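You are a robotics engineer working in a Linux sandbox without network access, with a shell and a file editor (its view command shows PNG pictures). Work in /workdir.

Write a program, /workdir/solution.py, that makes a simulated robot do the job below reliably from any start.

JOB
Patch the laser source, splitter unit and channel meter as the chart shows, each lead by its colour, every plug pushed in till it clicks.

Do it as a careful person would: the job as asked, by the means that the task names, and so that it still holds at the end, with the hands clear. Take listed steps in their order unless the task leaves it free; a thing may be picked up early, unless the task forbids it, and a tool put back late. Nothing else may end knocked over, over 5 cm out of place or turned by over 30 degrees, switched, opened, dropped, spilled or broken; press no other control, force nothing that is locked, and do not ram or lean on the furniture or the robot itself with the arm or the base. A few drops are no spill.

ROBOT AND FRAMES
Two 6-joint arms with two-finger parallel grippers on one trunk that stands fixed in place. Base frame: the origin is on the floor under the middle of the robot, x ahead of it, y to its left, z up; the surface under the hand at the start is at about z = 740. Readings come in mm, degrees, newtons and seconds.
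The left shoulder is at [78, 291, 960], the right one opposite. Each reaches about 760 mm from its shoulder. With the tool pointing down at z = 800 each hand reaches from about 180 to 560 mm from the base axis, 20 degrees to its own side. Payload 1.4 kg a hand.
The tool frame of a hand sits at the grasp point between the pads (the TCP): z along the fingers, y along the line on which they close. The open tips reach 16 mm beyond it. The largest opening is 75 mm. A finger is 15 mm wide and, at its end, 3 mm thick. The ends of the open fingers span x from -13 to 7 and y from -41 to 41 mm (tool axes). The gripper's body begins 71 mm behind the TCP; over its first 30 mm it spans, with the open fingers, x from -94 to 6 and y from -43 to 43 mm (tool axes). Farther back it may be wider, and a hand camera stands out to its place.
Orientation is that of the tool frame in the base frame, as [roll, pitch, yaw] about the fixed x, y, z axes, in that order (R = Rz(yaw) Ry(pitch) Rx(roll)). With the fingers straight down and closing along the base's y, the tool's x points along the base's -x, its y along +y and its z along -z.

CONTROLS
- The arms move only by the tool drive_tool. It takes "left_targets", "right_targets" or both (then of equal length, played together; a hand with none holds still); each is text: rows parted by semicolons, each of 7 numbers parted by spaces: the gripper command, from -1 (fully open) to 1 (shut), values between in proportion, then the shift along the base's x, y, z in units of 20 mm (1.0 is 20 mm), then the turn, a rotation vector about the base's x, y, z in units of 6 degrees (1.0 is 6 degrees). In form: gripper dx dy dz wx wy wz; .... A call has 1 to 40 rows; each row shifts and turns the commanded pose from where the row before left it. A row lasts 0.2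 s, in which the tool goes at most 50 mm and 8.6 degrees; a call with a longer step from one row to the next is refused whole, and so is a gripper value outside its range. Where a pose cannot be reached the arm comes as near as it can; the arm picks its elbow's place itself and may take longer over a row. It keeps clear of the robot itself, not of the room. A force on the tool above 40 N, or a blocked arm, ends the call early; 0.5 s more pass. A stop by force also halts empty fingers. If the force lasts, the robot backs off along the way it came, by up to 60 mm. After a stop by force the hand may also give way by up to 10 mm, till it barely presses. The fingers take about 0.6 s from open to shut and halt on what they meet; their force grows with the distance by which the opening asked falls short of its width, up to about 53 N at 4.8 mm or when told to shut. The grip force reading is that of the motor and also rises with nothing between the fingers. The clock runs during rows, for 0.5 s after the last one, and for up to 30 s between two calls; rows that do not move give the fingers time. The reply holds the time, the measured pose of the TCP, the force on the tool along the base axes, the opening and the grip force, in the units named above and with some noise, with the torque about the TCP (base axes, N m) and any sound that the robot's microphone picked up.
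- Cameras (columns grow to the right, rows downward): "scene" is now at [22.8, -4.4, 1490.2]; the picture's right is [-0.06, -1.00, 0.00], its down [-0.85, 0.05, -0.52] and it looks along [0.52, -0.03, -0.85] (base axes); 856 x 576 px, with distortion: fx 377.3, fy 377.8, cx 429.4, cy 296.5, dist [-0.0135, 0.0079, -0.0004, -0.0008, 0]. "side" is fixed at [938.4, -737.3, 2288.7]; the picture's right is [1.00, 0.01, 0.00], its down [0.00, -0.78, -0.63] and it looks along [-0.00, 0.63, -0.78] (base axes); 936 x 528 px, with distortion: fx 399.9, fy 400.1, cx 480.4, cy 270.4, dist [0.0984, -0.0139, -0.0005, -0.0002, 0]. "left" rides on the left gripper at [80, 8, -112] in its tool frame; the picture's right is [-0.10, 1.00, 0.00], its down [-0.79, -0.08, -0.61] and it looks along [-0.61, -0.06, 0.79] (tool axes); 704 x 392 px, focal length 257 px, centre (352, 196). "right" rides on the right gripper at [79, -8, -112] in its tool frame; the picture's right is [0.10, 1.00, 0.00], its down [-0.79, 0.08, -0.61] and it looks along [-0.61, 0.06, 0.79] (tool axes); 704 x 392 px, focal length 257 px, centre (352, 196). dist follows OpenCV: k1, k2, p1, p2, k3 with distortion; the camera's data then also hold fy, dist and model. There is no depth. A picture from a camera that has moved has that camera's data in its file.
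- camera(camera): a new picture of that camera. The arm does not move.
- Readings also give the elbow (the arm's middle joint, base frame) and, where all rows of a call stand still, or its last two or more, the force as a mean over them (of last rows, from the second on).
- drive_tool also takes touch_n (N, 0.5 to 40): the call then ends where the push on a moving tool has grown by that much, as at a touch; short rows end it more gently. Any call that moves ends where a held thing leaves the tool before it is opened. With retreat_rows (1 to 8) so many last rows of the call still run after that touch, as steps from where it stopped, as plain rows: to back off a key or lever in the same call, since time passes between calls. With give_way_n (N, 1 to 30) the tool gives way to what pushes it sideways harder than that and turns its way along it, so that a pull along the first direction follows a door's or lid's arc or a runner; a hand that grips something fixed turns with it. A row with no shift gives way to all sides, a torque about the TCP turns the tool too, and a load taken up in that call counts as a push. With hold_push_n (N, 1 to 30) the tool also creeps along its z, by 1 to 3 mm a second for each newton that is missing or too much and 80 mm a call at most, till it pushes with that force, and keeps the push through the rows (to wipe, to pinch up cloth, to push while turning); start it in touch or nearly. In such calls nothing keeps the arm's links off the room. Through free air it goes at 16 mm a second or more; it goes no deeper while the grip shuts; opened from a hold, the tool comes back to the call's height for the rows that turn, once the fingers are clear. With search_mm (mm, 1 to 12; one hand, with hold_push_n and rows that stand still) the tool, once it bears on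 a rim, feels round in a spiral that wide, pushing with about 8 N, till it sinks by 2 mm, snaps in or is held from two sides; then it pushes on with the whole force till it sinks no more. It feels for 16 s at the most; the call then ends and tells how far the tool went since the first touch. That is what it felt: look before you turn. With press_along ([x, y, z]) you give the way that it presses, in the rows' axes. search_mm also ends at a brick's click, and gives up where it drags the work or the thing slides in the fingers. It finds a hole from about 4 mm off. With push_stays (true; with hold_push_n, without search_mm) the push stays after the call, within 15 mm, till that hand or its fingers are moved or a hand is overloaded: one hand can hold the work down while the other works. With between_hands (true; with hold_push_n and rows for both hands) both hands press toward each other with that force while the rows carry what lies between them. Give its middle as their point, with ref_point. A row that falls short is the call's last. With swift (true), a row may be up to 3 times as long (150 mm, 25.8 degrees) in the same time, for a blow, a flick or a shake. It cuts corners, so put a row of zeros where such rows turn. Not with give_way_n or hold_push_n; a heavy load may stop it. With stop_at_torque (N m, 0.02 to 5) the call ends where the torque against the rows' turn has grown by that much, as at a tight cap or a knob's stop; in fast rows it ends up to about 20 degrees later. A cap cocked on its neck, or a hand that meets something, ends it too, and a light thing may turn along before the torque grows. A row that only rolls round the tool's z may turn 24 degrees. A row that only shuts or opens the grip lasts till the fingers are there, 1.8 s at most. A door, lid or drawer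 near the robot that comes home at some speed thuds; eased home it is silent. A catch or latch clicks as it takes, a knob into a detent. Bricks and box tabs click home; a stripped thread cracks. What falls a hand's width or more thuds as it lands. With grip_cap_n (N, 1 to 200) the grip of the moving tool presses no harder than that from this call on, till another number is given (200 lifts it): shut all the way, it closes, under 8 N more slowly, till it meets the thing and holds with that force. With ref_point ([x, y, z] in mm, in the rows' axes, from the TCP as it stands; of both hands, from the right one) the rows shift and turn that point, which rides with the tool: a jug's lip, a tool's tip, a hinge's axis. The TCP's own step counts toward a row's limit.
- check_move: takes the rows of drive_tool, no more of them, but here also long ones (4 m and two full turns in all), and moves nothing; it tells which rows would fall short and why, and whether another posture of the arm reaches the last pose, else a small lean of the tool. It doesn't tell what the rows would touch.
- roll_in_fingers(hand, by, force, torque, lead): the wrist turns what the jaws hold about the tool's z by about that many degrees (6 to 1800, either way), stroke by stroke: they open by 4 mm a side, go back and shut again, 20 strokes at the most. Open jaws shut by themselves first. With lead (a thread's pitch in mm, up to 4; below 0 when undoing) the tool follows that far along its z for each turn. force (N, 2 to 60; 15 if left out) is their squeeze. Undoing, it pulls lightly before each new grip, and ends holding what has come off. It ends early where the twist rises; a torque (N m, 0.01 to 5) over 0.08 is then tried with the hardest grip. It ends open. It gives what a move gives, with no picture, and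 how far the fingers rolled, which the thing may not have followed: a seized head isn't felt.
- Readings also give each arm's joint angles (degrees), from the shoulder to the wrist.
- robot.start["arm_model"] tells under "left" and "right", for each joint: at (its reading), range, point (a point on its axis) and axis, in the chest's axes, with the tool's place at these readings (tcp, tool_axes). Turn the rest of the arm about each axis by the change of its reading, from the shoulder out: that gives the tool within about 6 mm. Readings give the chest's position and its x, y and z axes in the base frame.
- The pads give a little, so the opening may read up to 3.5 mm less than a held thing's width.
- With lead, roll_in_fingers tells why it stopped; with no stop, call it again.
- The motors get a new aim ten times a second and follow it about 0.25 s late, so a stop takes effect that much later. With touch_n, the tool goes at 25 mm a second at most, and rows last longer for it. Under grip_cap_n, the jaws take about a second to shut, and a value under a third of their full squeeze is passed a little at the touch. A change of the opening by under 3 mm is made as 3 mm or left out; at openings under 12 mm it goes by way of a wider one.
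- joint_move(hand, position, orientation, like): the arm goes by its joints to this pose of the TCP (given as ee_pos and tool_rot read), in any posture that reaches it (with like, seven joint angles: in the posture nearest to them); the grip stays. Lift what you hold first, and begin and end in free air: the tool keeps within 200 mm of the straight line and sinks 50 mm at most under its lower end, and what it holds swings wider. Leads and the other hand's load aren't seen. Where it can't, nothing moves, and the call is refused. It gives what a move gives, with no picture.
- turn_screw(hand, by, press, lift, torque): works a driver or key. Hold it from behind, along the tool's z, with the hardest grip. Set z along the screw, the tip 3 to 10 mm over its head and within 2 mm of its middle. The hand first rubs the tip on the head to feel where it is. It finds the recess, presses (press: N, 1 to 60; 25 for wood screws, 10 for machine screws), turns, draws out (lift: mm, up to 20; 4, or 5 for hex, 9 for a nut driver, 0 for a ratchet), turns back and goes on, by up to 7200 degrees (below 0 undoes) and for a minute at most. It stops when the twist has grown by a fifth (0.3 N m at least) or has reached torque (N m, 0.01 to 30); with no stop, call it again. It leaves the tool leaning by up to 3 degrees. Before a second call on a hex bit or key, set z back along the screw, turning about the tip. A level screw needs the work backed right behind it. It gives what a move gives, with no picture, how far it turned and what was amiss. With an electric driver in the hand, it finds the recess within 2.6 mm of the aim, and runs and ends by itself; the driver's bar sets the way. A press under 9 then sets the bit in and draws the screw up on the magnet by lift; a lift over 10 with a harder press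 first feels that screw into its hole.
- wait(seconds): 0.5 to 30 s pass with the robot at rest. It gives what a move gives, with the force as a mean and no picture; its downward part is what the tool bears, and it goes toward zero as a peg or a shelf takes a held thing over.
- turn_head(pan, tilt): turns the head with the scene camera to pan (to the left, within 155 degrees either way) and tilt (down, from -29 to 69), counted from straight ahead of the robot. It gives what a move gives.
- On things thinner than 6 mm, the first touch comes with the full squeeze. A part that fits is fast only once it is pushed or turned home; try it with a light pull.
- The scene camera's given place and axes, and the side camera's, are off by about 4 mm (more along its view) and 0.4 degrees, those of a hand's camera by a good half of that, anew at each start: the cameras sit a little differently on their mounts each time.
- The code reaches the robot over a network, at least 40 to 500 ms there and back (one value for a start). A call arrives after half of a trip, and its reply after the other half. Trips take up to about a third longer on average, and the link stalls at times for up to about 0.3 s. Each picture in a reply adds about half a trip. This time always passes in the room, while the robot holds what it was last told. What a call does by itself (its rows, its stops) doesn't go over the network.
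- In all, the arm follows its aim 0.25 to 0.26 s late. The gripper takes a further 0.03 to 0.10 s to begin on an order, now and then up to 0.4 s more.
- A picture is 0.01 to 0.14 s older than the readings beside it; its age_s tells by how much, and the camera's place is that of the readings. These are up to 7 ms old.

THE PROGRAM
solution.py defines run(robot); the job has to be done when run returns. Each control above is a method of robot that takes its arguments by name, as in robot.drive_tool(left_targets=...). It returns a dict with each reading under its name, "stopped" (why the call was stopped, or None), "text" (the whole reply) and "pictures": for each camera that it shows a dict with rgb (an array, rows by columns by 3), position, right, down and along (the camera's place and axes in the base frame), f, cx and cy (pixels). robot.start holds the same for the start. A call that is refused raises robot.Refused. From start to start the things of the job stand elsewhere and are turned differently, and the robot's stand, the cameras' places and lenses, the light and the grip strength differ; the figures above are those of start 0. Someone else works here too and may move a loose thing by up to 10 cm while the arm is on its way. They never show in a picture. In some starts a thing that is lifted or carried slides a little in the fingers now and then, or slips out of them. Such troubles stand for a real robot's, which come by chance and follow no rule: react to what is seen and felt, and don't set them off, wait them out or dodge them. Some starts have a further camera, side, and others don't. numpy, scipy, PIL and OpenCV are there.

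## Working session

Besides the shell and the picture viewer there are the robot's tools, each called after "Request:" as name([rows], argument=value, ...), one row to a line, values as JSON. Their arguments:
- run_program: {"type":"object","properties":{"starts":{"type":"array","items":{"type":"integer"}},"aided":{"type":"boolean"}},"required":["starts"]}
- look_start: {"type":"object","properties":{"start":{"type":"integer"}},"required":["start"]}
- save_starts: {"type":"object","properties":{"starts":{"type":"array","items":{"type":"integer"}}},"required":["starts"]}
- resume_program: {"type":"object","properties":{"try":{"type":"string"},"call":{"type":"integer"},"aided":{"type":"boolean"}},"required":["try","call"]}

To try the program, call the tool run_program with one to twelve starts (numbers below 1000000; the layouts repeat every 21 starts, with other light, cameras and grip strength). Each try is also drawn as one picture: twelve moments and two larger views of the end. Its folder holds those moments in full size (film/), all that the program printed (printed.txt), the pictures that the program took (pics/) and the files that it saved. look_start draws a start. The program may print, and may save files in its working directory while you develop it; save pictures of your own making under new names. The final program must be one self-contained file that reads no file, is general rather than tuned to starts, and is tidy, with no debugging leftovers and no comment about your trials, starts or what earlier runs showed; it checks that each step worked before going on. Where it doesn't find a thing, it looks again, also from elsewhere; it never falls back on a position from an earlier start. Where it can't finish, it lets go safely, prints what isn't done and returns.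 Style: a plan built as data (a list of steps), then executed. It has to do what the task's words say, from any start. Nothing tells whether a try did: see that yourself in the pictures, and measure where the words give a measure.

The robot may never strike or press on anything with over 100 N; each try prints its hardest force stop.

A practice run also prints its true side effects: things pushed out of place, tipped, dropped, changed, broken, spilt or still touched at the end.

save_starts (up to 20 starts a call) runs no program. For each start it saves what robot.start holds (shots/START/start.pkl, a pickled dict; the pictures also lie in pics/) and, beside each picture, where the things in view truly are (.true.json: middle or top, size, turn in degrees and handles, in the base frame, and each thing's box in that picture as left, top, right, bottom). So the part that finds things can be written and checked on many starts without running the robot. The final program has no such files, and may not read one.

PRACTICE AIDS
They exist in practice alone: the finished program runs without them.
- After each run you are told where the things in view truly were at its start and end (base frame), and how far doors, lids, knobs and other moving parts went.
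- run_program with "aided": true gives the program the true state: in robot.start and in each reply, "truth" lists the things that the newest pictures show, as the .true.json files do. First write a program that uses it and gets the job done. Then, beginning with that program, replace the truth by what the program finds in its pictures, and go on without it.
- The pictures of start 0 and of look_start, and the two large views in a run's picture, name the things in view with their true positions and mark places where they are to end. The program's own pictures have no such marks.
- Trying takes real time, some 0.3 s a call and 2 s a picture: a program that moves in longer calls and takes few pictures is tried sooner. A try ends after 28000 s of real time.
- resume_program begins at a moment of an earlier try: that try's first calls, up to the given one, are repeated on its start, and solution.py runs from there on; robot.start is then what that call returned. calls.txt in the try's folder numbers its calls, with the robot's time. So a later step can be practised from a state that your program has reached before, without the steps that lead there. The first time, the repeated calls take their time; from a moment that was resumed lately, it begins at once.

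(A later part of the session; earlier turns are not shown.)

View /workdir/runs/060_start223/film.png

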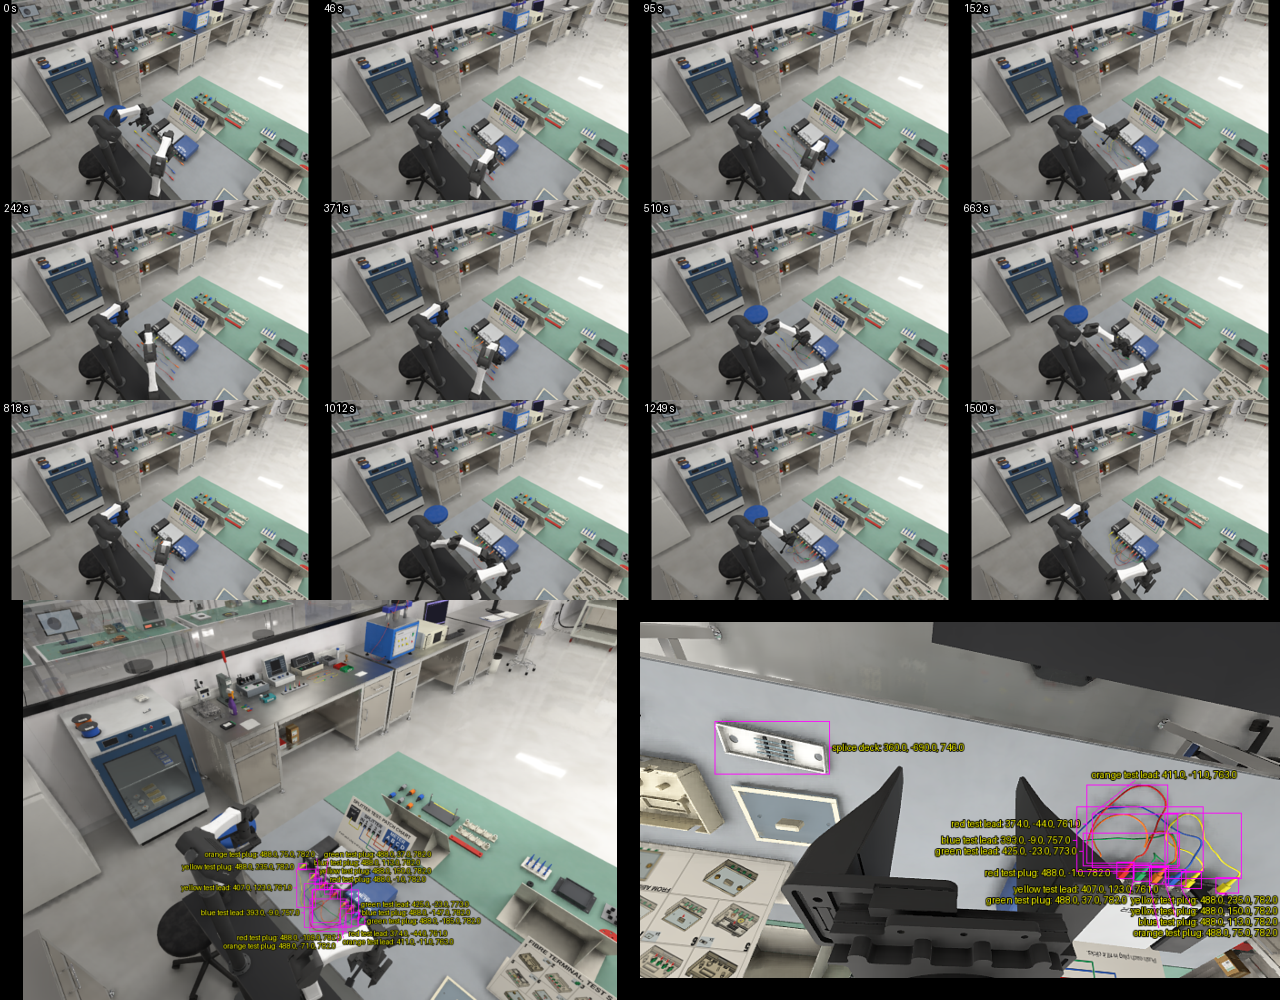

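```bash
cd /workdir && sed -n 754,960p solution.py
```

```text
class Link:
    """The robot, with its newest readings, the clicks heard so far, and the hands whose aim a stop has moved."""

    def __init__(self, robot):
        self.robot = robot
        self.readings = dict(robot.start)
        self.clicks = 0
        self.adrift = set()

    def call(self, control, **arguments):
        try:
            reply = getattr(self.robot, control)(**arguments)
        except self.robot.Refused as refusal:
            raise Trouble(f"{control} was refused ({refusal})") from refusal
        self.readings.update(reply)
        self.clicks += any(line.startswith("heard") and ("snap" in line or "click" in line)
                           for line in reply.get("text", "").splitlines())
        return reply


class Hand:
    """One arm with its gripper and camera. Poses are true ones, in the panel frame."""

    def __init__(self, link, name, panel):
        self.link, self.name, self.panel = link, name, panel
        self.side = 1 if name == "left" else -1
        self.chain = Chain(link.robot.start, name)
        self.mount = np.linalg.inv(self.read_pose()) @ picture_pose(link.robot.start["pictures"][name])
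        self.calibration = Calibration(self.chain, self.mount, PANEL_GUESS)
        self.aim = self.joints()
        self.trim = np.eye(4)
        self.gape = OPEN
        self.white = None

    def read(self, what):
        return self.link.readings[f"{self.name}_{what}"]

    def read_pose(self):
        return pose(self.read("ee_pos"), turn("xyz", self.read("tool_rot")))

    def joints(self):
        return self.chain.inverse(self.read_pose(), np.array(self.read("joint angles"))[Chain.JOINTS], (0, 0))[0]

    def tool(self):
        """The tool's pose by the readings, trimmed by the last picture taken near here."""
        return self.trim @ self.calibration.tool(self.joints())

    def look(self, loaded=False):
        """A new picture, placed by the panel's marks where it shows enough of them."""
        picture = self.link.call("camera", camera=self.name)["pictures"][self.name]
        joints = self.joints()
        camera, covariance = self.calibration.expect(joints)
        view = View(picture, camera, joints)
        sightings = self.panel.locate(view, covariance * (16 if loaded else 1)) if self.calibration.views else None
        view.placed = sightings is not None
        if view.placed and not loaded:
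            self.calibration.learn(view, sightings)
            self.trim = view.camera @ np.linalg.inv(self.calibration.camera(joints)[0])
        elif not view.placed:
            view.camera = self.trim @ camera
        view.tool = view.camera @ np.linalg.inv(self.calibration.seat())
        if self.white is not None:
            view.tints = tints(view.rgb, self.white)
        parts = [place(view.tool, part) for part in finger_parts(self.read("opening"))]
        view.hidden = cv2.dilate(draw_parts(view, parts, view.grey.shape), np.ones((9, 9))) > 0
        return view

    def solve(self, tool):
        """The joints' readings for a true pose, or None if it is out of reach."""
        way = tool[:3, 3] - self.calibration.shoulder_place()
        swing = -self.side * np.degrees(np.arctan2(way[1], way[0]))
        roll = wrapped(swing + self.side * np.degrees(np.arctan2(-tool[0, 1], tool[1, 1])))
        guess = np.clip([swing, 30, 100, 45, 90, roll], self.chain.low, self.chain.high)
        joints, miss = self.calibration.joints_for(tool, guess)
        x, _, z = place(self.chain.forward(joints), HAND_BALLS[:, :3]).T
        clear = np.hypot(np.maximum(x - PLATE[0], 0), z - np.clip(z, *PLATE[1:])) > HAND_BALLS[:, 3]
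        return joints if miss < 1 and clear.all() else None

    def drive(self, route, speed=30.0, rest=0):
        """Command these joints one after another, at so many mm a row, then stand still for some rows."""
        track = [self.aim]
        for joints in route:
            tools = self.chain.forward(np.linspace(track[-1], joints, 7))
            shift, swing = np.linalg.norm(gap(tools[:-1], tools[1:]).reshape(6, 2, 3), axis=2).max(0)
            count = int(max(6 * shift / speed, 6 * swing / 7.0, np.abs(joints - track[-1]).max() / 8.0)) + 1
            track += list(np.linspace(track[-1], joints, count + 1)[1:])
        track += track[-1:] * rest
        tools = self.chain.forward(np.array(track))
        steps = gap(tools[:-1], tools[1:]) / [20, 20, 20, 6, 6, 6]
        for first in range(0, len(steps), 40):
            rows = ";".join(" ".join(f"{value:.4f}" for value in (1 - 2 * self.gape / OPEN, *step))
                            for step in steps[first:first + 40])
            reply = self.link.call("drive_tool", **{f"{self.name}_targets": rows})
            self.aim = track[min(first + 40, len(steps))]
            short = [key for key in reply if "out of reach" in key]
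            if reply["stopped"] or short:
                self.aim = self.joints()
                self.link.adrift = set(HANDS)
                raise Trouble(f"the {self.name} arm stopped: {reply['stopped'] or short[0]}")

    def renew_aim(self):
        """After a stop the aim is known only roughly; in free air, set it to where the arm stands."""
        if self.name in self.link.adrift:
            joints = self.joints()
            with suppress(Trouble):
                self.link.call("joint_move", hand=self.name, position=self.read("ee_pos"),
                               orientation=self.read("tool_rot"), like=self.read("joint angles"))
                self.aim = joints
                self.link.adrift.remove(self.name)

    def straight(self, start, end, speed):
        """Joints from start to end that keep the TCP on a straight line."""
        first, last = self.chain.forward(np.array([start, end]))[:, :3, 3]
        count = int(np.linalg.norm(last - first) / (0.9 * speed)) + 1
        route = np.linspace(start, end, count + 1)[1:]
        spots = np.linspace(first, last, count + 1)[1:]
        return [self.chain.inverse(pose(spot, self.chain.forward(joints)[:3, :3]), joints)[0]
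                for joints, spot in zip(route, spots)]

    def route(self, tools, speed):
        """Joints that lead along straight lines through these poses."""
        self.renew_aim()
        route = [self.aim]
        for tool in tools:
            joints = self.solve(tool)
            if joints is None:
                raise Trouble(f"the {self.name} hand cannot reach a pose on its way")
            route += self.straight(route[-1], joints, speed)
        self.trim = np.eye(4)
        return route[1:]

    def go(self, *tools, speed=35.0):
        self.drive(self.route(tools, speed), speed)

    def route_up(self, height, speed):
        """Joints that lead up to this height, or near to it. A leaning hand first slides out along its pads."""
        here, tool = self.tool(), self.chain.forward(self.aim)
        slide = np.clip(min(height, 60) - here[2, 3], 0, 45) * up_the_pads(here)
        route = [self.aim]
        for shift in (slide, slide * [1, 1, 0] + (height - here[2, 3]) * EZ) if here[2, 3] < height - 5 else ():
            route += self.straight(route[-1], self.chain.inverse(pose(shift) @ tool, route[-1])[0], speed)
        return route[1:]

    def rise(self, height, speed=25.0):
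        try:
            self.drive(self.route_up(height, speed), speed)
        except Trouble:
            if self.tool()[2, 3] < min(height - 15, TOP_Z + 15) or self.gape == SHUT and self.read("opening") < 2:
                raise

    def joint_step(self, step):
        """The change of the joints that shifts and turns the tool by this small step."""
        return np.linalg.solve(self.calibration.jacobian(self.joints()), step)

    def nudge(self, step, speed=3.0):
        self.drive([self.aim + self.joint_step(step)], speed)

    def settle(self, tool, tolerance=1.0):
        """Work off what the joints' friction leaves between the tool and this pose."""
        for _ in range(4):
            step = gap(self.tool(), tool)
            if np.abs(step).max() < tolerance:
                break
            self.nudge(0.7 * step, speed=6.0)

    def lag(self):
        """Where the tool stands from the place that it was told."""
        return gap(*self.chain.forward(np.array([self.aim, self.joints()])))[:3]

    def touch_down(self, distance):
        """Sink till something under the hand bears it lightly, which should be after this distance."""
        free = self.lag()[2]
        for step in (distance + 3, 3, 3, 3, 3, 5, 5, 5):
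            self.nudge([0, 0, -step, 0, 0, 0], speed=4.0)
            if self.lag()[2] > free + 3:
                return
        raise Trouble(f"the {self.name} hand does not feel the bench")

    def bent(self, joints, force, point):
        """These joints, overdriven by as much as they give when the hand presses with this force at this point."""
        load = np.concatenate([np.degrees(force), np.cross(point - self.calibration.tool(joints)[:3, 3], force)])
        return joints + self.calibration.jacobian(joints).T @ load / 1000 / STIFFNESS

    def set_gape(self, gape):
        self.gape = gape
        self.drive([], rest=4)

    def release(self):
        if self.gape == SHUT:
            self.set_gape(self.read("opening") + 11)

    def back_off(self):
        """Let go, and draw back along the fingers."""
        self.release()
        self.nudge([*(-45 * self.tool()[:3, 2]), 0, 0, 0], speed=10.0)

    def park(self):
        """Up, then back to the arm's own side."""
        self.rise(150)
        self.renew_aim()
        home = pose((230, self.side * 390, 990), tool_axes(0, 0))
        joints = self.chain.inverse(home, [-25, 0, 100, 80, 90, -25])[0]
        if np.abs(joints - self.aim).max() > 2:
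            self.trim = np.eye(4)
            self.drive(self.straight(self.aim, joints, 40.0), 40.0)

    def pose_to_see(self, camera, target, row=90):
```

```bash
cd /workdir && sed -n 1432,1900p solution.py
```

```text
def shut_on(hand, colour, least, most):
    hand.set_gape(SHUT)
    width = hand.read("opening")
    if not least < width < most:
        raise Trouble(f"the grip on the {colour} plug is {width:.1f} mm wide")
    return width


class Hold:
    """A plug in the fingers: its pose in the tool frame, and what laying it down or carrying it must heed."""

    def __init__(self, hand, colour, held, lean=0.0, crowded=False):
        self.hand, self.colour, self.pose, self.lean, self.crowded = hand, colour, held, lean, crowded
        self.clicks_before = hand.link.clicks
        self.taken_at = hand.tool()

    def follow(self, route, speed):
        """Go along this route, in short stages if another lead may be caught; stop if one comes taut."""
        hand, rows = self.hand, 1 if self.crowded else 5
        for first in range(0, len(route), rows):
            slack = hand.aim
            hand.drive(route[first:first + rows], speed)
            if np.linalg.norm(hand.lag()[:2]) > 15 or hand.lag()[2] < -14:
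                hand.drive([slack], speed)
                raise Snagged(f"a taut lead holds the {self.colour} plug back")

    def carry(self, *tools, speed=20.0):
        self.follow(self.hand.route(tools, speed), speed)

    def draw(self, shift):
        hand = self.hand
        self.follow(hand.straight(hand.aim, hand.aim + hand.joint_step([*shift, 0, 0, 0]), 8.0), 8.0)

    def lift(self, height, speed=12.0):
        if self.crowded:
            self.follow(self.hand.route_up(height, 12.0), 12.0)
        else:
            self.hand.rise(height, speed)

    def clicked(self):
        return self.hand.link.clicks > self.clicks_before

    def resting(self, plug):
        """The tool's pose that lays the plug down here."""
        tool = plug @ pose(rotation=turn("x", self.lean)) @ np.linalg.inv(self.pose)
        return pose(max(-fingertip_height(tool, 6), 0) * EZ) @ tool

    def check(self, before_port=False):
        """Look at the plug, and follow it if it has slid a little. Its pitch shows well only before a port."""
        view = self.hand.look()
        plug, share = fit_plug(view, self.colour, view.tool @ self.pose, HELD_SPREADS, (10, 6, 3, 2))
        _, aside, rise, _, pitch, _ = gap(HELD_SEEMING, np.linalg.inv(view.tool @ self.pose) @ plug)
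        if self.hand.read("opening") < 2 or share < 0.3 or abs(rise) > 6 or abs(pitch) > 16:
            raise Trouble(f"the {self.colour} plug has slipped in the fingers")
        pitched = before_port and not -10 < pitch < 2.5
        self.pose = self.pose @ pose((0, 0.6 * aside, rise), turn("y", pitch if pitched else 0))

    def slide(self, distance):
        """Move the pose along the camera's line of sight, which a picture tells only roughly; give the shift."""
        sight = (self.pose[:3, 3] - self.hand.calibration.seat()[:3, 3]) @ self.pose[:3, :3]
        shift = sight / sight[0] * distance
        self.pose = self.pose @ pose(shift)
        return shift

    def nose(self, port):
        """Where the nose stands from the port's mouth, by the readings."""
        return (self.hand.tool() @ self.pose)[:3, 3] - port_point(port)

    def nose_seen(self, port):
        """The same by a picture, which holds under load too."""
        view = self.hand.look(loaded=True)
        if not view.placed:
            raise Trouble(f"the marks round port {port} do not show")
        return (view.tool @ self.pose)[:3, 3] - port_point(port)


def lay_down(hand, tool):
    """Bring the hand down to this pose, and let go of its plug on the bench."""
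    hand.go(pose(12 * EZ) @ tool, speed=15.0)
    hand.settle(pose(12 * EZ) @ tool, 3.0)
    hand.touch_down(12)
    hand.nudge([0, 0, 3, 0, 0, 0])
    hand.release()
    hand.rise(70, speed=15.0)


def pull_lead(hand, colour, tool, shift):
    """Pinch the lead that lies under this pose, and lay it down again so much farther on."""
    hand.go(raised(tool, 28), speed=20.0)
    hand.look()
    hand.settle(raised(tool, 13), 1.2)
    hand.touch_down(13)
    shut_on(hand, colour, 0.1, 1.2)
    Hold(hand, colour, np.eye(4), crowded=True).carry(raised(tool, 10), raised(pose(shift) @ tool, 25))
    lay_down(hand, pose(shift) @ tool)


def offer(hold, taker, y):
    """Hold the plug out near this y for the other hand; give the pose that it is to have in that one."""
    giver = hold.hand
    held = port_hold(TAKING_TILT, (np.linalg.inv(hold.pose) @ [*PAD, 1])[0] - 20.5)
    for aside, x, lean in product((0, -40, 40, -80, 80, -130, 130, -180, 180), (-70, -100, -130), (45, 35, 55)):
        giving, taking = (pose((x, y + aside, 105), turn("x", giver.side * angle)) for angle in (-lean, 90 - lean))
        ways = [(hand, plug @ pose(height * EZ) @ np.linalg.inv(seat)) for height in (-10, 80)
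                for hand, plug, seat in ((giver, giving, hold.pose), (taker, taking, held))]
        if all(hand.solve(tool) is not None for hand, tool in ways):
            hold.carry(giving @ np.linalg.inv(hold.pose))
            return held
    raise Trouble("the hands find no place to meet")


def offered_aside(view, colour, plug):
    """How far to the side the rear of an offered plug stands, as its lead turns it in the giver's fingers."""
    guesses = [plug @ pose(FRONT * EX, turn("z", yaw)) @ pose(-FRONT * EX) for yaw in range(-24, 25, 8)]
    seen, share = max((fit_plug(view, colour, guess, OFFERED_SPREADS, (8, 5, 3, 2)) for guess in guesses),
                      key=lambda fit: fit[1])
    if share < 0.4:
        raise Trouble(f"the offered {colour} plug does not show")
    return place(np.linalg.inv(plug) @ seen, 1.2 * BODY * EX)[1]


def take_over(hold, taker, held):
    """Grip the offered plug behind the giver's fingers and square to them."""
    giver = hold.hand
    quarter = hold.pose @ pose(rotation=turn("x", giver.side * 90))
    plug = giver.look().tool @ quarter

    def tool_at(back, aside, height):
        return plug @ pose((-back, aside, height)) @ np.linalg.inv(held)

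    taker.gape = LOOSE_GAPE + 4
    taker.go(tool_at(8, 0, 80))
    taker.go(tool_at(8, 0, 27), speed=15.0)
    aside = offered_aside(taker.look(), hold.colour, plug)
    for back, height in ((6, 14), (5, 0), (0, 0)):
        taker.settle(tool_at(back, aside, height), 1.2)
    shut_on(taker, hold.colour, FLAT_WIDTHS[0], 14)
    plug = np.linalg.inv(taker.look(loaded=True).tool) @ giver.look(loaded=True).tool @ quarter
    return Hold(taker, hold.colour, pose(plug[:3, 3] * [1, 0, 1], held[:3, :3]))


def likeliest_spot(misses):
    """Where the nose most likely goes in, from the middle of the mouth, after it has met the rim at these spots."""
    spots = corners((0,), np.arange(-2, 2.1, 0.25), np.arange(-3, 3.1, 0.25))

    def catches(spot):
        return np.exp(-np.square(spots - spot)[:, 1:].sum(1) ** 2)

    odds = (1 + np.square(spots / (1, 0.6, 1)).sum(1)) ** -2
    for miss in misses:
        odds *= 1 - 0.9 * catches(miss)
    return max(spots, key=lambda spot: odds @ catches(spot))


def approach(hold, port, spot):
    """Creep up to this spot of the port till the nose is just within the mouth, or on its rim."""
    hand = hold.hand

    def step_to(x):
        hand.nudge(gap(hand.tool(), pose(spot) @ at_port(port, hold.pose, x)) * [1, 0.5, 0.5, 0.5, 0.5, 0.5])

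    step_to(-8.5)
    for x in (-6, -4.5, -4, -4):
        step_to(x)
        hand.look()
        if x > -5 and np.abs(hold.nose(port) - spot)[1:].max() < 0.8:
            break
    for x in (-2.7, -1.3, 0):
        step_to(x)


def enter(hold, port):
    """Bring the nose into the port's mouth: there it yields to a growing push, which on the rim it does not."""
    hand, misses, drift = hold.hand, np.empty((0, 3)), -0.3 * EZ
    for _ in range(8):
        hand.settle(at_port(port, hold.pose, -12), 1.5)
        hold.check(before_port=True)
        spot = likeliest_spot(misses)
        approach(hold, port, spot - drift)
        base, noses = hand.aim, []
        for force in (3.0, 8.5):
            with suppress(Trouble):  # on the rim the arm may count as blocked
                hand.drive([hand.bent(base, force * EX, port_point(port))], speed=6.0)
            noses.append(hold.nose_seen(port))
        first, second = noses
        hand.drive([base], speed=10.0)
        in_line = np.abs(second - first)[1:].max() < 1.5 and np.abs(second[1:]).max() < 5
        if in_line and second[0] > max(first[0] + 0.9, -0.5):
            return
        hand.go(at_port(port, hold.pose, -14), speed=5.0)
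        drift = np.clip(drift + 0.4 * (first - spot) * [0, 1, 1], -1.5, 1.5)
        misses = np.vstack([misses, first])
        if abs(second[0] - RIM_X) > 1 and (in_line or second[0] < RIM_X):
            misses += hold.slide(np.clip(RIM_X - second[0], -6, 6))
    raise Trouble(f"the {hold.colour} plug does not find the mouth of port {port}")


def press_home(hold, port, forces):
    """Push in ever firmer strokes till the latch clicks, then once more; tell whether it clicked."""
    hand = hold.hand
    base = hand.solve(at_port(port, hold.pose, SEATED_X + 1))
    if base is None:
        return False

    def stroke(force):
        with suppress(Trouble):  # at the top of a firm stroke the arm may count as blocked
            hand.drive([hand.bent(base, force * EX, port_point(port)), base], speed=18.0)

    for force in forces:
        stroke(force)
        if hold.clicked():
            stroke(force + 4)
            return True
        nose = hold.nose(port)
        if np.abs(nose[1:]).max() > (3 if nose[0] < 2 else 5):
            raise Trouble(f"the {hold.colour} plug has slid off the rim of port {port}")
        if hand.read("opening") < 2 or nose[0] > SEATED_X + 6:
            break
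    return False


def depth_in_port(view, colour, port):
    """How deep a plug of this colour sits in the port, or None if none shows there."""
    fits = [fit_plug(view, colour, pose(port_point(port) + x * EX), IN_PORT_SPREADS, (4, 3, 2), front=-14)
            for x in (SEATED_X, 3)]
    plug, share = max(fits, key=lambda fit: fit[1])
    return plug[0, 3] if share > 0.55 else None


def mouth_shows(view, port):
    point = port_point(port)
    blur = 0.2 + 0.8 * np.linalg.norm(point - view.camera[:3, 3]) / view.focal
    return match_patch(view, point, mouth_template(PATCH_STEP, blur), 3, 0.8) is not None


def take_in_port(hand, colour, port, depth, tilt):
    """Grip a plug that sits in a port."""
    held = port_hold(tilt)
    hand.gape = LOOSE_GAPE
    hand.go(at_port(port, held, depth - 10, 50))
    hand.go(at_port(port, held, depth - 3, 18), speed=15.0)
    for x, height in ((depth - 2, 0), (depth, 0)):
        hand.look()
        hand.settle(at_port(port, held, x, height), 1.2)
    plug = np.linalg.inv(hand.look().tool) @ pose(port_point(port) + depth * EX)
    shut_on(hand, colour, 8.5, SQUARE_WIDTH)
    held[[0, 2], 3] = plug[[0, 2], 3]
    return Hold(hand, colour, held)


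# ---------------------------------------------------------------- the job

# Places of the TCP for a look at the bench (y toward the arm's own side), and the hand's yaw that way.
SURVEYS = [[((-90, 220, 170), 0), ((-230, 220, 170), 0)],
           [((-60, 100, 120), 0), ((-160, 60, 120), 0), ((-60, 220, 120), 0), ((-160, 200, 120), 0),
            ((-200, 330, 150), 40), ((-110, 340, 130), 0), ((-100, 120, 120), -50), ((-100, 180, 120), 50)]]
PORT_GROUPS = (("OUT", "IN"), ("1", "2", "3", "4"), ("A", "B", "C", "D"))
STROKES = (12, 17, 22, 27, 32)
FIRM_STROKES = (24, 31, 38)
BRUSH_HEIGHTS = (11, 10, 12, 9)
PLANNERS = ("plan_survey", "plan_clearing", "plan_survey", "plan_patching")
IDLE_ROUNDS = 4
Choice = namedtuple("Choice", "cost hand grip")


def same_stance(choice, other):
    return choice.hand is other.hand and abs(wrapped(choice.grip.skew - other.grip.skew)) < 60


def off_path(point, path):
    """How far a point lies from a line with corners, seen from above."""
    points = np.vstack([np.linspace(start, end, 40) for start, end in zip(path, path[1:])])
    return np.linalg.norm((points - point)[:, :2], axis=1).min()


def hindrance(plug, ends, free_plug):
    """How much a lead with its ends in these ports, one or two, will be in the way of taking this plug."""
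    middle, behind = place(plug, [PLUG_MIDDLE, -70 * EX])
    mouths = [port_point(port) for port in ends]
    crowding = sum(2 * np.clip(2 - off_path(middle, [mouth, mouth - 60 * EX]) / 30, 0, 1)
                   + 0.3 * np.clip(2.2 - off_path(behind, [mouth, mouth - 60 * EX]) / 25, 0, 1) for mouth in mouths)
    if len(ends) == 1:
        path = [mouths[0], mouths[0] - 110 * EX] + ([] if free_plug is None else [place(free_plug, BOOT_END)])
        return crowding + np.clip(1.1 - off_path(middle, path) / 50, 0, 0.8)
    width = abs(mouths[0][1] - mouths[1][1])
    beyond = np.abs(middle - np.mean(mouths, axis=0))[:2] - [55 + (LEAD_LENGTH - width) / 2, width / 2 + 40]
    return crowding + 0.7 * max(1 - np.linalg.norm(np.maximum(beyond, 0)) / 60, 0)


class Job:
    """The steps of the job, and what they have found out so far."""

    def __init__(self, robot):
        self.link, self.panel = Link(robot), Panel()
        self.bench = Bench(self.panel)
        self.hands = {name: Hand(self.link, name, self.panel) for name in HANDS}
        self.panel_guess = PANEL_GUESS
        self.chart = {}
        self.home = set()
        self.shunned = {port: [] for port in PORTS}
        self.bad_places = {port: [] for port in PORTS}
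        self.brushings = Counter()
        self.on_side = set()
        self.busy = self.hold = None
        self.upset = False

    def other(self, hand):
        return next(other for other in self.hands.values() if other is not hand)

    def use(self, hand):
        """Give this hand the bench to itself."""
        if self.busy is not hand:
            self.other(hand).park()
        self.busy = hand
        return hand

    def hands_for(self, port):
        """Both hands, the one nearer to this port first."""
        return sorted(self.hands.values(), key=lambda hand: abs(hand.calibration.shoulder_place()[1] - PORTS[port]))

    # Looking

    def calibrate(self, name):
        hand = self.use(self.hands[name])
        calibrate(hand, self.panel_guess)
        self.panel_guess = hand.chain.points[0] - hand.calibration.shoulder_place()

    def read_chart(self, name):
        """Look at the chart, from one place after another, till it can be read."""
        hand = self.hands[name]
        if self.chart or hand.white is None:
            return
        for camera in ((-40, -40, 260), (-20, -100, 230), (-80, 20, 280), (-60, -160, 260)):
            tool = hand.pose_to_see(np.array(camera, float), (340, -50, 150), 105)
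            if hand.solve(tool) is not None:
                self.look_from(hand, tool)
                self.chart = read_chart(hand.look())
                if self.chart:
                    return
        raise Trouble(f"the {name} camera does not show the chart clearly")

    def look_from(self, hand, tool, gape=OPEN):
        self.use(hand).rise(min(TRAVEL_Z, tool[2, 3]))
        hand.gape = gape
        hand.go(tool)

    def survey(self, colours):
        """Look over the bench, from more and more places, till the loose plugs of these colours are known."""
        for places in SURVEYS:
            for hand in sorted(self.hands.values(), key=lambda hand: hand is not self.busy):
                for (x, y, z), yaw in places:
                    if all(len(self.bench.loose(colour)) == self.bench.count_loose(colour) for colour in colours):
                        return
                    tool = pose((x, hand.side * y - 50, z), tool_axes(hand.side * yaw, 0))
                    if hand.solve(tool) is not None:
                        self.look_from(hand, tool)
                        self.bench.update(hand.look())

    def port_views(self, ports):
        """Well-placed pictures of these ports from above, from one place after another."""
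        middle = np.mean([port_point(port) for port in ports], axis=0)
        for hand in self.hands_for(ports[len(ports) // 2]):
            for offset in ((-95, 0, 125), (-125, 25, 115), (-125, -25, 115), (-160, 0, 110)):
                tool = hand.pose_to_see(middle + offset, middle - 20 * EX, 130)
                tool[2, 3] = max(tool[2, 3], HOVER_Z)
                if hand.solve(tool) is not None:
                    self.look_from(hand, tool)
                    view = hand.look()
                    self.bench.update(view)
                    if view.placed:
                        yield view

    def inspect(self, ports):
        """See what sits in these ports, and give how deep."""
        depths, unclear = {}, list(ports)
        for view in self.port_views(ports):
            for port in list(unclear):
                depth = depth_in_port(view, self.chart[port], port)
                if depth is not None:
                    self.panel.filled[port], depths[port] = self.chart[port], depth
                elif mouth_shows(view, port):
                    self.panel.filled.pop(port, None)
                else:
                    continue
                if depth is None or depth < SEATED_X - 2:
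                    self.home.discard(port)
                unclear.remove(port)
            if not unclear:
                break
        return depths

    def watch(self, port):
        """Look at the bench before this port; a plug that has come to lie there calls for a new plan."""
        for tilt in (0, 10, 20):
            tool = pose((-55 + tilt / 2, PORTS[port], 115), tool_axes(0, tilt))
            if self.busy.solve(tool) is not None:
                self.look_from(self.busy, tool, self.busy.gape)
                break
        known = {colour: self.bench.loose(colour) for colour in HUES}
        for colour, plugs in self.bench.update(self.busy.look()).items():
            if known[colour] and any(all(apart(plug, old) > 60 for old in known[colour]) for plug in plugs):
                self.upset = True

    # Planning

    def choose(self, colour, plug, grips, port=None, shunned=(), stance=None, margin=4):
        """The least awkward way to take this plug; with a port, a way in which it can then go into that."""
        costs = {grip: grip_cost(self.bench, colour, plug, grip, margin) + sum(likeness(grip, bad) for bad in shunned)
                 for grip in grips}
        choices = [Choice(cost + 0.3 * (hand is not self.busy), hand, grip)
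                   for grip, cost in costs.items() for hand in self.hands.values() if cost < np.inf]
        choices = [choice._replace(cost=choice.cost + 2 * (stance is not None and not same_stance(choice, stance)))
                   for choice in choices]
        suits = {}
        for cost, hand, grip in sorted(choices, key=lambda choice: choice.cost):
            plugger, tilt = (self.other(hand), TAKING_TILT) if grip in GIVING_GRIPS else (hand, grip.tilt)
            if (plugger, tilt) not in suits:
                suits[plugger, tilt] = port is None or reaches_port(plugger, port, plain_hold(tilt))
            if (suits[plugger, tilt] and reaches_down(hand, grip_pose(plug, grip))
                    and hover_pose(hand, plug, grip) is not None):
                return Choice(cost, hand, grip)
        return Choice(np.inf, None, None)

    def decide(self, port, plug, stance=None):
        """A grip to plug in or hand over if there is a fair one, else one to move the plug to a better place."""
        colour, shunned = self.chart[port], self.shunned[port]
        grips = GIVING_GRIPS if port in self.on_side else PLUGGING_GRIPS
        direct = self.choose(colour, plug, grips, port, shunned, stance)
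        direct = direct._replace(cost=direct.cost - 3 * (port in self.on_side))
        if direct.cost < 4.5:
            return direct
        for margin in (4, 1.5):
            indirect = self.choose(colour, plug, PLUGGING_GRIPS + MOVING_GRIPS, None, shunned, stance, margin)
            if indirect.hand is not None:
                return direct if direct.cost < indirect.cost + 2 else indirect
        return None

    def lookout(self, port, plug):
        """A way to stand over a plug that no hand can take, for a closer look."""
        for skew, hand in product((0, 180), self.hands_for(port)):
            if hover_pose(hand, plug, Grip(20, skew, 0, BODY)) is not None:
                return Choice(np.inf, hand, Grip(20, skew, 0, BODY))
        raise Hopeless(f"no hand reaches the {self.chart[port]} plug")

    def pair_up(self, colour):
        """Each empty port of this colour with the loose plug that suits it better."""
        ports = [port for port in PORTS if self.chart[port] == colour and port not in self.panel.filled]

        def effort(pairs):
            return sum(min(self.choose(colour, plug, PLUGGING_GRIPS, port).cost, 6) + abs(plug[1, 3] - PORTS[port]) / 60
                       for port, plug in pairs)

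        plugs = self.bench.loose(colour)
        return min((list(zip(order, plugs)) for order in (ports, ports[::-1])), key=effort)

    def partner(self, port):
        return next(other for other in PORTS if other != port and self.chart[other] == self.chart[port])

    def pairs(self):
        return {port: plug for colour in HUES for port, plug in self.pair_up(colour)}

    def plan_set_up(self):
        """What is still to do of learning both arms' errors and reading the chart."""
        steps = []
        for name, hand in self.hands.items():
            if hand.white is None:
                steps.append(("calibrate", name))
            if not self.chart:
                steps.append(("read_chart", name))
```

```bash
cd /workdir && sed -n 1900,2306p solution.py
```

```text
                steps.append(("read_chart", name))
        return steps

    def plan_survey(self):
        return [("survey", HUES)]

    def plan_clearing(self):
        """The steps that bring plugs away from the units' fronts, the nearest to them first."""
        bound = [(port, plug) for port, plug in self.pairs().items() if wall_bound(self.bench, plug, 6)]
        return [("clear", *pair) for pair in sorted(bound, key=lambda pair: -pair[1][0, 3])]

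    def plan_patching(self):
        """The steps that fill the empty ports and press every plug home, and the look at all ports after them."""
        steps = [("press", port) for port in self.panel.filled if port not in self.home]
        for port, near in self.patching_order():
            steps += [("patch", port, near), ("press", port), ("watch", port)]
        return steps + [("inspect", ports) for ports in PORT_GROUPS]

    def patching_order(self):
        """Each empty port with where its plug will lie, in the order that lays the fewest leads over loose plugs."""
        pairs = self.pairs()

        @lru_cache(maxsize=None)
        def lying(port, partner_done):
            partner = self.partner(port)
            return trailing(pairs[port], partner) if partner_done and partner in pairs else pairs[port]

        @lru_cache(maxsize=None)
        def trapped(port, partner_done):
            return wall_bound(self.bench, lying(port, partner_done), 6)

        @lru_cache(maxsize=None)
        def hindered(port, partner_done, ends):
            free = self.partner(ends[0])
            return hindrance(lying(port, partner_done), ends, lying(free, True) if free in pairs else None)

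        def risk(port, left):
            """How hard this port's plug is to take when only these ports are left to do."""
            partner_done = self.partner(port) not in left
            leads = [tuple(end for end in PORTS if self.chart[end] == colour and end not in left)
                     for colour in HUES if colour != self.chart[port]]
            cover = sum(hindered(port, partner_done, ends) for ends in leads if ends)
            x, y = pairs[port][:2, 3]
            remote = np.hypot(x, 2 * max(abs(y + 50) - 230, 0)) / 150
            return cover + cover ** 2 + 8 * trapped(port, partner_done) + 0.03 * remote * len(left)

        @lru_cache(maxsize=None)
        def best(left):
            ways = [(port, *best(left - {port})) for port in left]
            return min(((risk(port, left) + cost, [port] + rest) for port, cost, rest in ways), default=(0, []))

        order = best(frozenset(pairs))[1]
        return [(port, lying(port, self.partner(port) not in order[count:])) for count, port in enumerate(order)]

    def laid_straight(self, port):
        """Whether to stretch out this plug's lead: a loop can tip the plug on edge each time it is laid down."""
        return len(self.bad_places[port]) % 4 == 3

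    def spot_costs(self, port, near, grid):
        """How ill each of these places suits the held plug: by clutter, failures there, the way and the lead."""
        colour, plugs = self.hold.colour, poses(grid) @ pose(-PLUG_MIDDLE)
        along = (plugs @ np.array([(x, 0, 0, 1) for x in (-3, -22, -40, -60, -90)]).T)[:, :3].swapaxes(1, 2)
        clutter = (np.maximum([10, 20, 10, 5, 0] - self.bench.clearance_at(colour, along), 0).sum(1)
                   + self.bench.overhang_at(along) @ [0.2, 0.5, 0.3, 0.3, 0.3])
        again = sum(np.maximum(1 - np.linalg.norm(along[:, 1] - place(old, PLUG_MIDDLE), axis=1) / radius, 0)
                    for old, radius in self.bad_places[port])
        shift = along[:, 3, :2] - place(near, BOOT_END)[:2]
        way = (np.linalg.norm(shift, axis=1) / 80 + np.maximum(-shift @ near[:2, 0], 0) / 60
               + np.abs(wrapped(grid[:, 5] - heading(near))) / 45 + np.maximum(grid[:, 0] + 75, 0) / 40)
        anchors = [port_point(name) + BOOT_END for name, other in self.panel.filled.items() if other == colour]
        ends = anchors + [place(plug, BOOT_END) for plug in self.bench.loose(colour)] + [place(near, BOOT_END)]
        lead = along[:, 3] - ends[0]
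        stretch = np.maximum(np.linalg.norm(lead, axis=1) - LEAD_LENGTH + 30 * len(anchors), 0)
        loop = np.maximum(280 - np.sum(lead * plugs[:, :3, 0], axis=1), 0)
        loop_weight = 5 if self.laid_straight(port) else np.clip(len(self.bad_places[port]) - 1, 0, 2)
        return clutter / 3 + 3 * again + way + stretch / (1 if anchors else 20) + loop_weight * loop / 120

    def free_spot(self, port, near):
        """A bare place near here for the held plug, best one from which it can be taken straight to its port."""
        hold = self.hold
        grid = np.array([(x, y, LYING_Z, 0, 0, heading(near) + yaw) for x, y, yaw in product(
            range(-204, -43, 10), range(-460, 350, 14), (0, -20, 20, -45, 45, -75, 75))])
        costs = self.spot_costs(port, near, grid)
        pluggers = [hand for hand in self.hands.values() if reaches_port(hand, port, plain_hold(30))]
        needs = [(pluggers, Grip(30, 0, 0, BODY))]
        if port in self.on_side:
            needs.append(([self.other(hand) for hand in pluggers], GIVING_GRIPS[0]))
        least, spot = np.inf, None
        while costs.min() < least:
            best = np.argmin(costs)
            plug = poses(grid[best]) @ pose(-PLUG_MIDDLE)
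            tool = hold.resting(plug)
            if has_room(self.bench, tool, 20, 8) and reaches_down(hold.hand, tool):
                unmet = sum(not can_take(self.bench, plug, *need) for need in needs)
                cost = costs[best] + unmet * (2 if self.laid_straight(port) else 30)
                if cost < least:
                    least, spot = cost, plug
            costs[(np.abs(grid - grid[best]) < [11, 30, 1, 1, 1, 1]).all(1)] = np.inf
        if spot is None:
            raise Trouble(f"there is no free place for the {hold.colour} plug")
        return spot

    # Working

    def hover(self, port, near):
        """Bring a hand over the nearest loose plug of this port's colour; give its pose and the grip for it, if any."""
        colour = self.chart[port]
        for looks_left in range(5, -1, -1):
            self.survey([colour])
            if not self.bench.loose(colour):
                raise Hopeless(f"no loose {colour} plug shows")
            plug = min(self.bench.loose(colour), key=lambda plug: apart(plug, near))
            stance = self.decide(port, plug) or self.lookout(port, plug)
            self.look_from(stance.hand, hover_pose(stance.hand, plug, stance.grip), 45)
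            found = find_near(self.bench, stance.hand, colour, plug)
            if found is not None:
                near, choice = found, self.decide(port, found, stance)
                if choice is None:
                    return found, None
                if same_stance(choice, stance) and apart(found, plug) < 40:
                    return found, choice.grip
                if looks_left < 4:
                    self.look_from(choice.hand, hover_pose(choice.hand, found, choice.grip), 45)
                    return found, choice.grip
        raise Trouble(f"the {colour} plug is not where it was seen")

    def uncover(self, port, plug, grip):
        """Brush leads that lie along the plug off it, toward the units first; tell whether the hand had room."""
        count, skew = self.brushings[port], 0 if abs(grip.skew) < 90 else 180
        if count >= len(BRUSH_HEIGHTS) or not self.bench.covered(self.chart[port], plug):
            return False
        for side in sorted((1, -1), key=lambda side: -side * plug[0, 1]):
            tools = brush_poses(plug, skew, side, BRUSH_HEIGHTS[count])
            if all(has_room(self.bench, tool, BRUSH_GAPE, 5) and self.busy.solve(tool) is not None for tool in tools):
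                self.brushings[port] += 1
                brush(self.busy, tools)
                return True
        return False

    def pick_up(self, port, plug, grip):
        """Take the plug, and tell whether it sits squarely in the fingers."""
        hand, colour = self.busy, self.chart[port]
        self.shunned[port].append(grip)
        leads, distance = run_in(self.bench, colour, plug, grip)
        if distance and not reaches_down(hand, grip_pose(plug @ pose(distance * EX), grip)):
            distance = 0
        plug, tool, height = straddle(hand, colour, plug, grip, distance)
        square = grip in PLUGGING_GRIPS + GIVING_GRIPS and height < 3.5
        # Fingertips that shut on the bench would pinch a lead beside the plug and take it along.
        if leads > 3.5 and grip.along != BOOT and not grip.lean and len(self.bad_places[port]) < 4:
            tool, square = lift_tips(hand, tool, np.clip(4.5 - height, 1.5, 4)), False
        if square and abs(grip.skew) > 15:
            plug, tool = square_up(hand, colour, plug, tool, grip)
        # A wide grip has either a lead between the pads as well, or the plug by two edges.
        beside = place(plug, corners(np.arange(-14, 15) + grip.along, np.arange(-13, 14), (0,)))
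        crowded = self.bench.foreign_at(colour, beside).any()
        widest = SQUARE_WIDTH + abs(grip.lean) / 8 if crowded else 14.5
        width = shut_on(hand, colour, *((2.5, 8) if grip.along == BOOT else (7.5, widest)))
        self.shunned[port] = [grip] if crowded else []
        if grip.along != BOOT and not grip.lean and width < SQUARE_WIDTH:
            known, on_side = port in self.on_side, width < FLAT_WIDTHS[0]
            self.on_side = self.on_side - {port} | ({port} if on_side else set())
            if on_side != known and grip in PLUGGING_GRIPS + GIVING_GRIPS:
                raise Trouble(f"the {colour} plug lies on its {'narrow' if on_side else 'broad'} side")
        lean = grip.lean * np.sign(np.cos(np.radians(grip.skew)))
        self.hold = Hold(hand, colour, held_pose(plug, tool, grip), lean, crowded)
        self.bench.forget(colour, plug)
        self.bad_places[port].append((plug, 80 if crowded else 35))
        ahead = place(plug, corners(np.arange(grip.along + 8, 1), np.arange(-8, 9), (0,)))
        if np.sum(self.bench.foreign_at(colour, ahead)) > 15 and not grip.lean and not distance:
            self.hold.draw([*(plug[:2, 0] * grip.along), 6])
        return square and width < FLAT_WIDTHS[1] and (width < FLAT_WIDTHS[0]) == (grip in GIVING_GRIPS)

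    def pull_out(self, port, trapped):
        """Draw a plug that no hand can take away from the units, by its lead; give its new place."""
        colour, boot = self.chart[port], place(trapped, BOOT_END)
        ways = []
        for spot, grip in product(self.bench.lead_spots(colour, trapped), LEAD_GRIPS):
            start = place(spot, BOOT * EX)
            span = np.linalg.norm(start - boot)
            tried = sum(apart(spot, old) < 15 for old, _ in self.bad_places[port])
            cost = grip_cost(self.bench, colour, spot, grip, 4) + span / 25 + 9 * tried
            for angle, pull in product(range(-60, 61, 15), (80, 55)):
                shift = (boot - start) * [1, 1, 0] - turn("z", angle) @ EX * (span + pull)
                if cost < np.inf and start[0] + shift[0] > -235:
                    effort = abs(angle) / 30 + np.linalg.norm(shift) / 40 - pull / 10
                    ways.append((cost + effort, spot, grip, shift, span))
        for (_, spot, grip, shift, span), hand in product(sorted(ways, key=lambda way: way[0]), self.hands_for(port)):
            tool = grip_pose(spot, grip)
            if reaches_down(hand, pose(shift) @ tool) and reaches_down(hand, tool):
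                self.bad_places[port].append((spot, 15))
                self.look_from(hand, raised(tool, 85), grip_gape(grip))
                pull_lead(hand, colour, tool, shift)
                self.bench.forget(colour, trapped)
                self.bench.sighted[colour].insert(0, dragged(trapped, place(spot, BOOT * EX) + shift, span))
                return self.bench.sighted[colour][0]
        raise Hopeless(f"no hand can take the {colour} plug where it lies")

    def tow(self, port, trapped):
        """The same by the plug at the lead's other end, if that is still loose."""
        colour, partner = self.chart[port], self.partner(port)
        others = [plug for plug in self.bench.loose(colour) if apart(plug, trapped) > 30]
        other, grip = self.hover(partner, others[0]) if others else (None, None)
        if grip is None:
            return self.pull_out(port, trapped)
        self.pick_up(partner, other, grip)
        self.bad_places[partner].clear()
        hand, boot = self.busy, place(trapped, BOOT_END) * [1, 1, 0]
        start = place(other, BOOT_END)
        side = np.sign(start[1] - boot[1])
        first = np.degrees(np.arctan2(boot[0] - start[0], abs(start[1] - boot[1])))
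        for last, swing in product((38, 32, 26, 44, 20), (0.4, 0.7, 1)):
            arc = [(angle, TOW_SPAN - 15) for angle in np.linspace(first, last, 4)]
            arc.append((last, TOW_SPAN + max(boot[0] + 48, 25) / np.sin(np.radians(last))))
            ends = [boot + turn("z", side * (90 + angle)) @ [span, 0, height]
                    for (angle, span), height in zip(arc, (70, 120, TOW_Z, TOW_Z, TOW_Z))]
            yaws = heading(other) - (heading(other) + grip.skew) * swing * np.array([0.4, 0.7, 1, 1, 1])
            tools = [pose(end, turn("z", yaw)) @ np.linalg.inv(self.hold.pose @ pose(BOOT_END))
                     for end, yaw in zip(ends, yaws)]
            if all(hand.solve(tool) is not None for tool in tools):
                self.hold.lift(60)
                self.hold.carry(*tools, speed=18.0)
                towed = dragged(trapped, ends[-1], TOW_SPAN)
                self.bench.sighted[colour] = [towed]
                hand.go(tools[-2], tools[1], speed=25.0)
                self.put_down(partner, pose(place(towed, BOOT_END) - place(trapped, BOOT_END)) @ other)
                return towed
        raise Trouble(f"the {hand.name} hand has no room to tow the {colour} lead")

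    def put_down(self, port, near=None):
        """Lay the held plug at a better place, and give that."""
        hand = self.busy
        here = hand.tool() @ self.hold.pose
        spot = self.free_spot(port, here if near is None else near)
        tool, close = self.hold.resting(spot), apart(spot, here) < 90
        self.hold.lift(35 if close else CARRY_Z)
        self.hold.carry(pose((max(hand.tool()[2, 3] - tool[2, 3], 25) if close else 55) * EZ) @ tool)
        self.shunned[port].clear()
        return self.leave(tool, spot)

    def put_back(self, port):
        """Lay the held plug down where it was taken off the bench, and give that place."""
        hand, tool = self.busy, self.hold.taken_at
        if tool[2, 3] > 25:
            return self.put_down(port)
        hand.go(raised(tool, np.clip(hand.tool()[2, 3] - tool[2, 3], 25, 55)), speed=15.0)
        plug = tool @ self.hold.pose
        return self.leave(tool, pose((*plug[:2, 3], LYING_Z), turn("z", heading(plug))))

    def leave(self, tool, spot):
        lay_down(self.busy, tool)
        self.bench.sighted[self.hold.colour].insert(0, spot)
        self.hold = None
        return spot

    def hand_over(self, port):
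        """Pass the held plug to the other hand, whose pads meet it on its other two faces."""
        taker = self.other(self.busy)
        self.hold.lift(CARRY_Z)
        held = offer(self.hold, taker, (PORTS[port] + PORTS[self.partner(port)]) / 2)
        try:
            self.hold, self.busy = take_over(self.hold, taker, held), taker
        finally:
            self.other(self.busy).back_off()
            self.other(self.busy).park()
        shut_on(taker, self.hold.colour, *FLAT_WIDTHS)

    def plug_in(self, port):
        """Carry the held plug to its port, bring it into the mouth and push it home."""
        hand, hold = self.busy, self.hold
        hold.lift(50)
        hold.check()
        hold.lift(CARRY_Z, speed=25.0)
        way = [at_port(port, hold.pose, *spot) for spot in ((-70, 50), (-14, 45))]
        hold.carry(*[tool for tool in way if hand.solve(tool) is not None], speed=25.0)
        hand.go(at_port(port, hold.pose, -14), speed=15.0)
        self.bench.sighted[hold.colour] = [trailing(plug, port) for plug in self.bench.sighted[hold.colour]]
        enter(hold, port)
        self.push_home(port, STROKES)

    def push_home(self, port, forces):
        if press_home(self.hold, port, forces):
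            self.home.add(port)
        self.panel.filled[port] = self.hold.colour
        self.let_go()

    def let_go(self):
        self.hold = None
        if self.busy is not None:
            self.busy.release()
            self.busy.rise(HOVER_Z, speed=12.0)

    def recover(self, port, trouble):
        """Free the hand after a step that did not work, laying down what it holds; give that place."""
        print(f"port {port}: {trouble}")
        hand = self.busy
        for way in (self.put_back, self.put_down) if isinstance(trouble, Snagged) else (self.put_down, self.put_back):
            if self.hold and hand.read("opening") > 2:
                try:
                    if self.hold.nose(port)[0] > -20 and abs(self.hold.nose(port)[2]) < 20:
                        hand.nudge([-25, 0, 0, 0, 0, 0], speed=8.0)
                        hand.rise(CARRY_Z)
                    return way(port)
                except Trouble as further:
                    print(f"port {port}: {further}")
        self.let_go()
        return None

    def clear(self, port, near):
        """Move the plug that lay near here away from the units."""
        self.patch(port, near, only_clear=True)

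    def patch(self, port, near, only_clear=False):
        """Put a plug of the chart's colour, the one that lay near here, into this port."""
        for _ in range(10):
            if port in self.panel.filled:
                return
            grip = None
            try:
                near, grip = self.hover(port, near)
                if only_clear and not wall_bound(self.bench, near, 6):
                    return
                if grip is None:
                    near = self.tow(port, near)
                    continue
                if self.uncover(port, near, grip):
                    continue
                ready = self.pick_up(port, near, grip) and not only_clear
                if ready and grip in GIVING_GRIPS:
                    self.hand_over(port)
                if ready and reaches_port(self.busy, port, self.hold.pose):
                    self.plug_in(port)
                else:
                    near = self.put_down(port)
            except Hopeless:
                raise
            except Trouble as trouble:
                spot = self.recover(port, trouble)
                near = near if spot is None or grip is None else spot

    def press(self, port):
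        """Take a plug that is in its port but not home by a flatter grip, which can push harder."""
        if port in self.home or port not in self.panel.filled:
            return
        ways = [(hand, tilt) for tilt in (50, 42, 35) for hand in self.hands_for(port)
                if reaches_port(hand, port, port_hold(tilt))]
        depth = self.inspect([port]).get(port, 5)
        for hand, tilt in ways[:2]:
            if port in self.home or port not in self.panel.filled:
                return
            self.use(hand).rise(HOVER_Z)
            self.hold = take_in_port(hand, self.chart[port], port, depth, tilt)
            self.push_home(port, FIRM_STROKES)
            if port not in self.home:
                depth = self.inspect([port]).get(port, 5)
                if depth > SEATED_X - 1.2:
                    self.home.add(port)

    def park(self, name):
        hand = self.hands[name]
        hand.rise(TRAVEL_Z)
        hand.gape = OPEN
        hand.park()

    def attempt(self, name, *arguments):
        """Take one step and give its result; if it fails, say why and let go."""
        try:
            return getattr(self, name)(*arguments)
        except (Trouble, ArithmeticError, AttributeError, LookupError, TypeError, ValueError, cv2.error) as trouble:
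            print(f"{name}: {trouble}")
            with suppress(Trouble):
                self.let_go()
            return None

    def execute(self, plan):
        """Take the steps one by one, till one of them upsets the plan."""
        self.upset = False
        for step in plan:
            self.attempt(*step)
            if self.upset:
                return

    def work(self):
        """Plan and execute, round after round, till every plug is home or some rounds have brought no gain."""
        idle = most = 0
        while idle < IDLE_ROUNDS and len(self.home) < len(PORTS):
            self.execute(self.plan_set_up())
            for planner in () if self.plan_set_up() else PLANNERS:
                self.execute(self.attempt(planner) or [])
            idle = 0 if len(self.home) > most else idle + (0.2 if self.upset else 1)
            most = max(most, len(self.home))
        self.execute([("park", name) for name in HANDS])

    def report(self):
        empty = [port for port in PORTS if port not in self.panel.filled]
        loose = [port for port in self.panel.filled if port not in self.home]
        for ports, state in ((empty, "no plug is in"), (loose, "the plug is not home in")):
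            if ports:
                print(f"Not done: {state} {', '.join(ports)}.")
        if not empty and not loose:
            print("All ten plugs are home.")


def run(robot):
    job = Job(robot)
    job.work()
    job.report()
```

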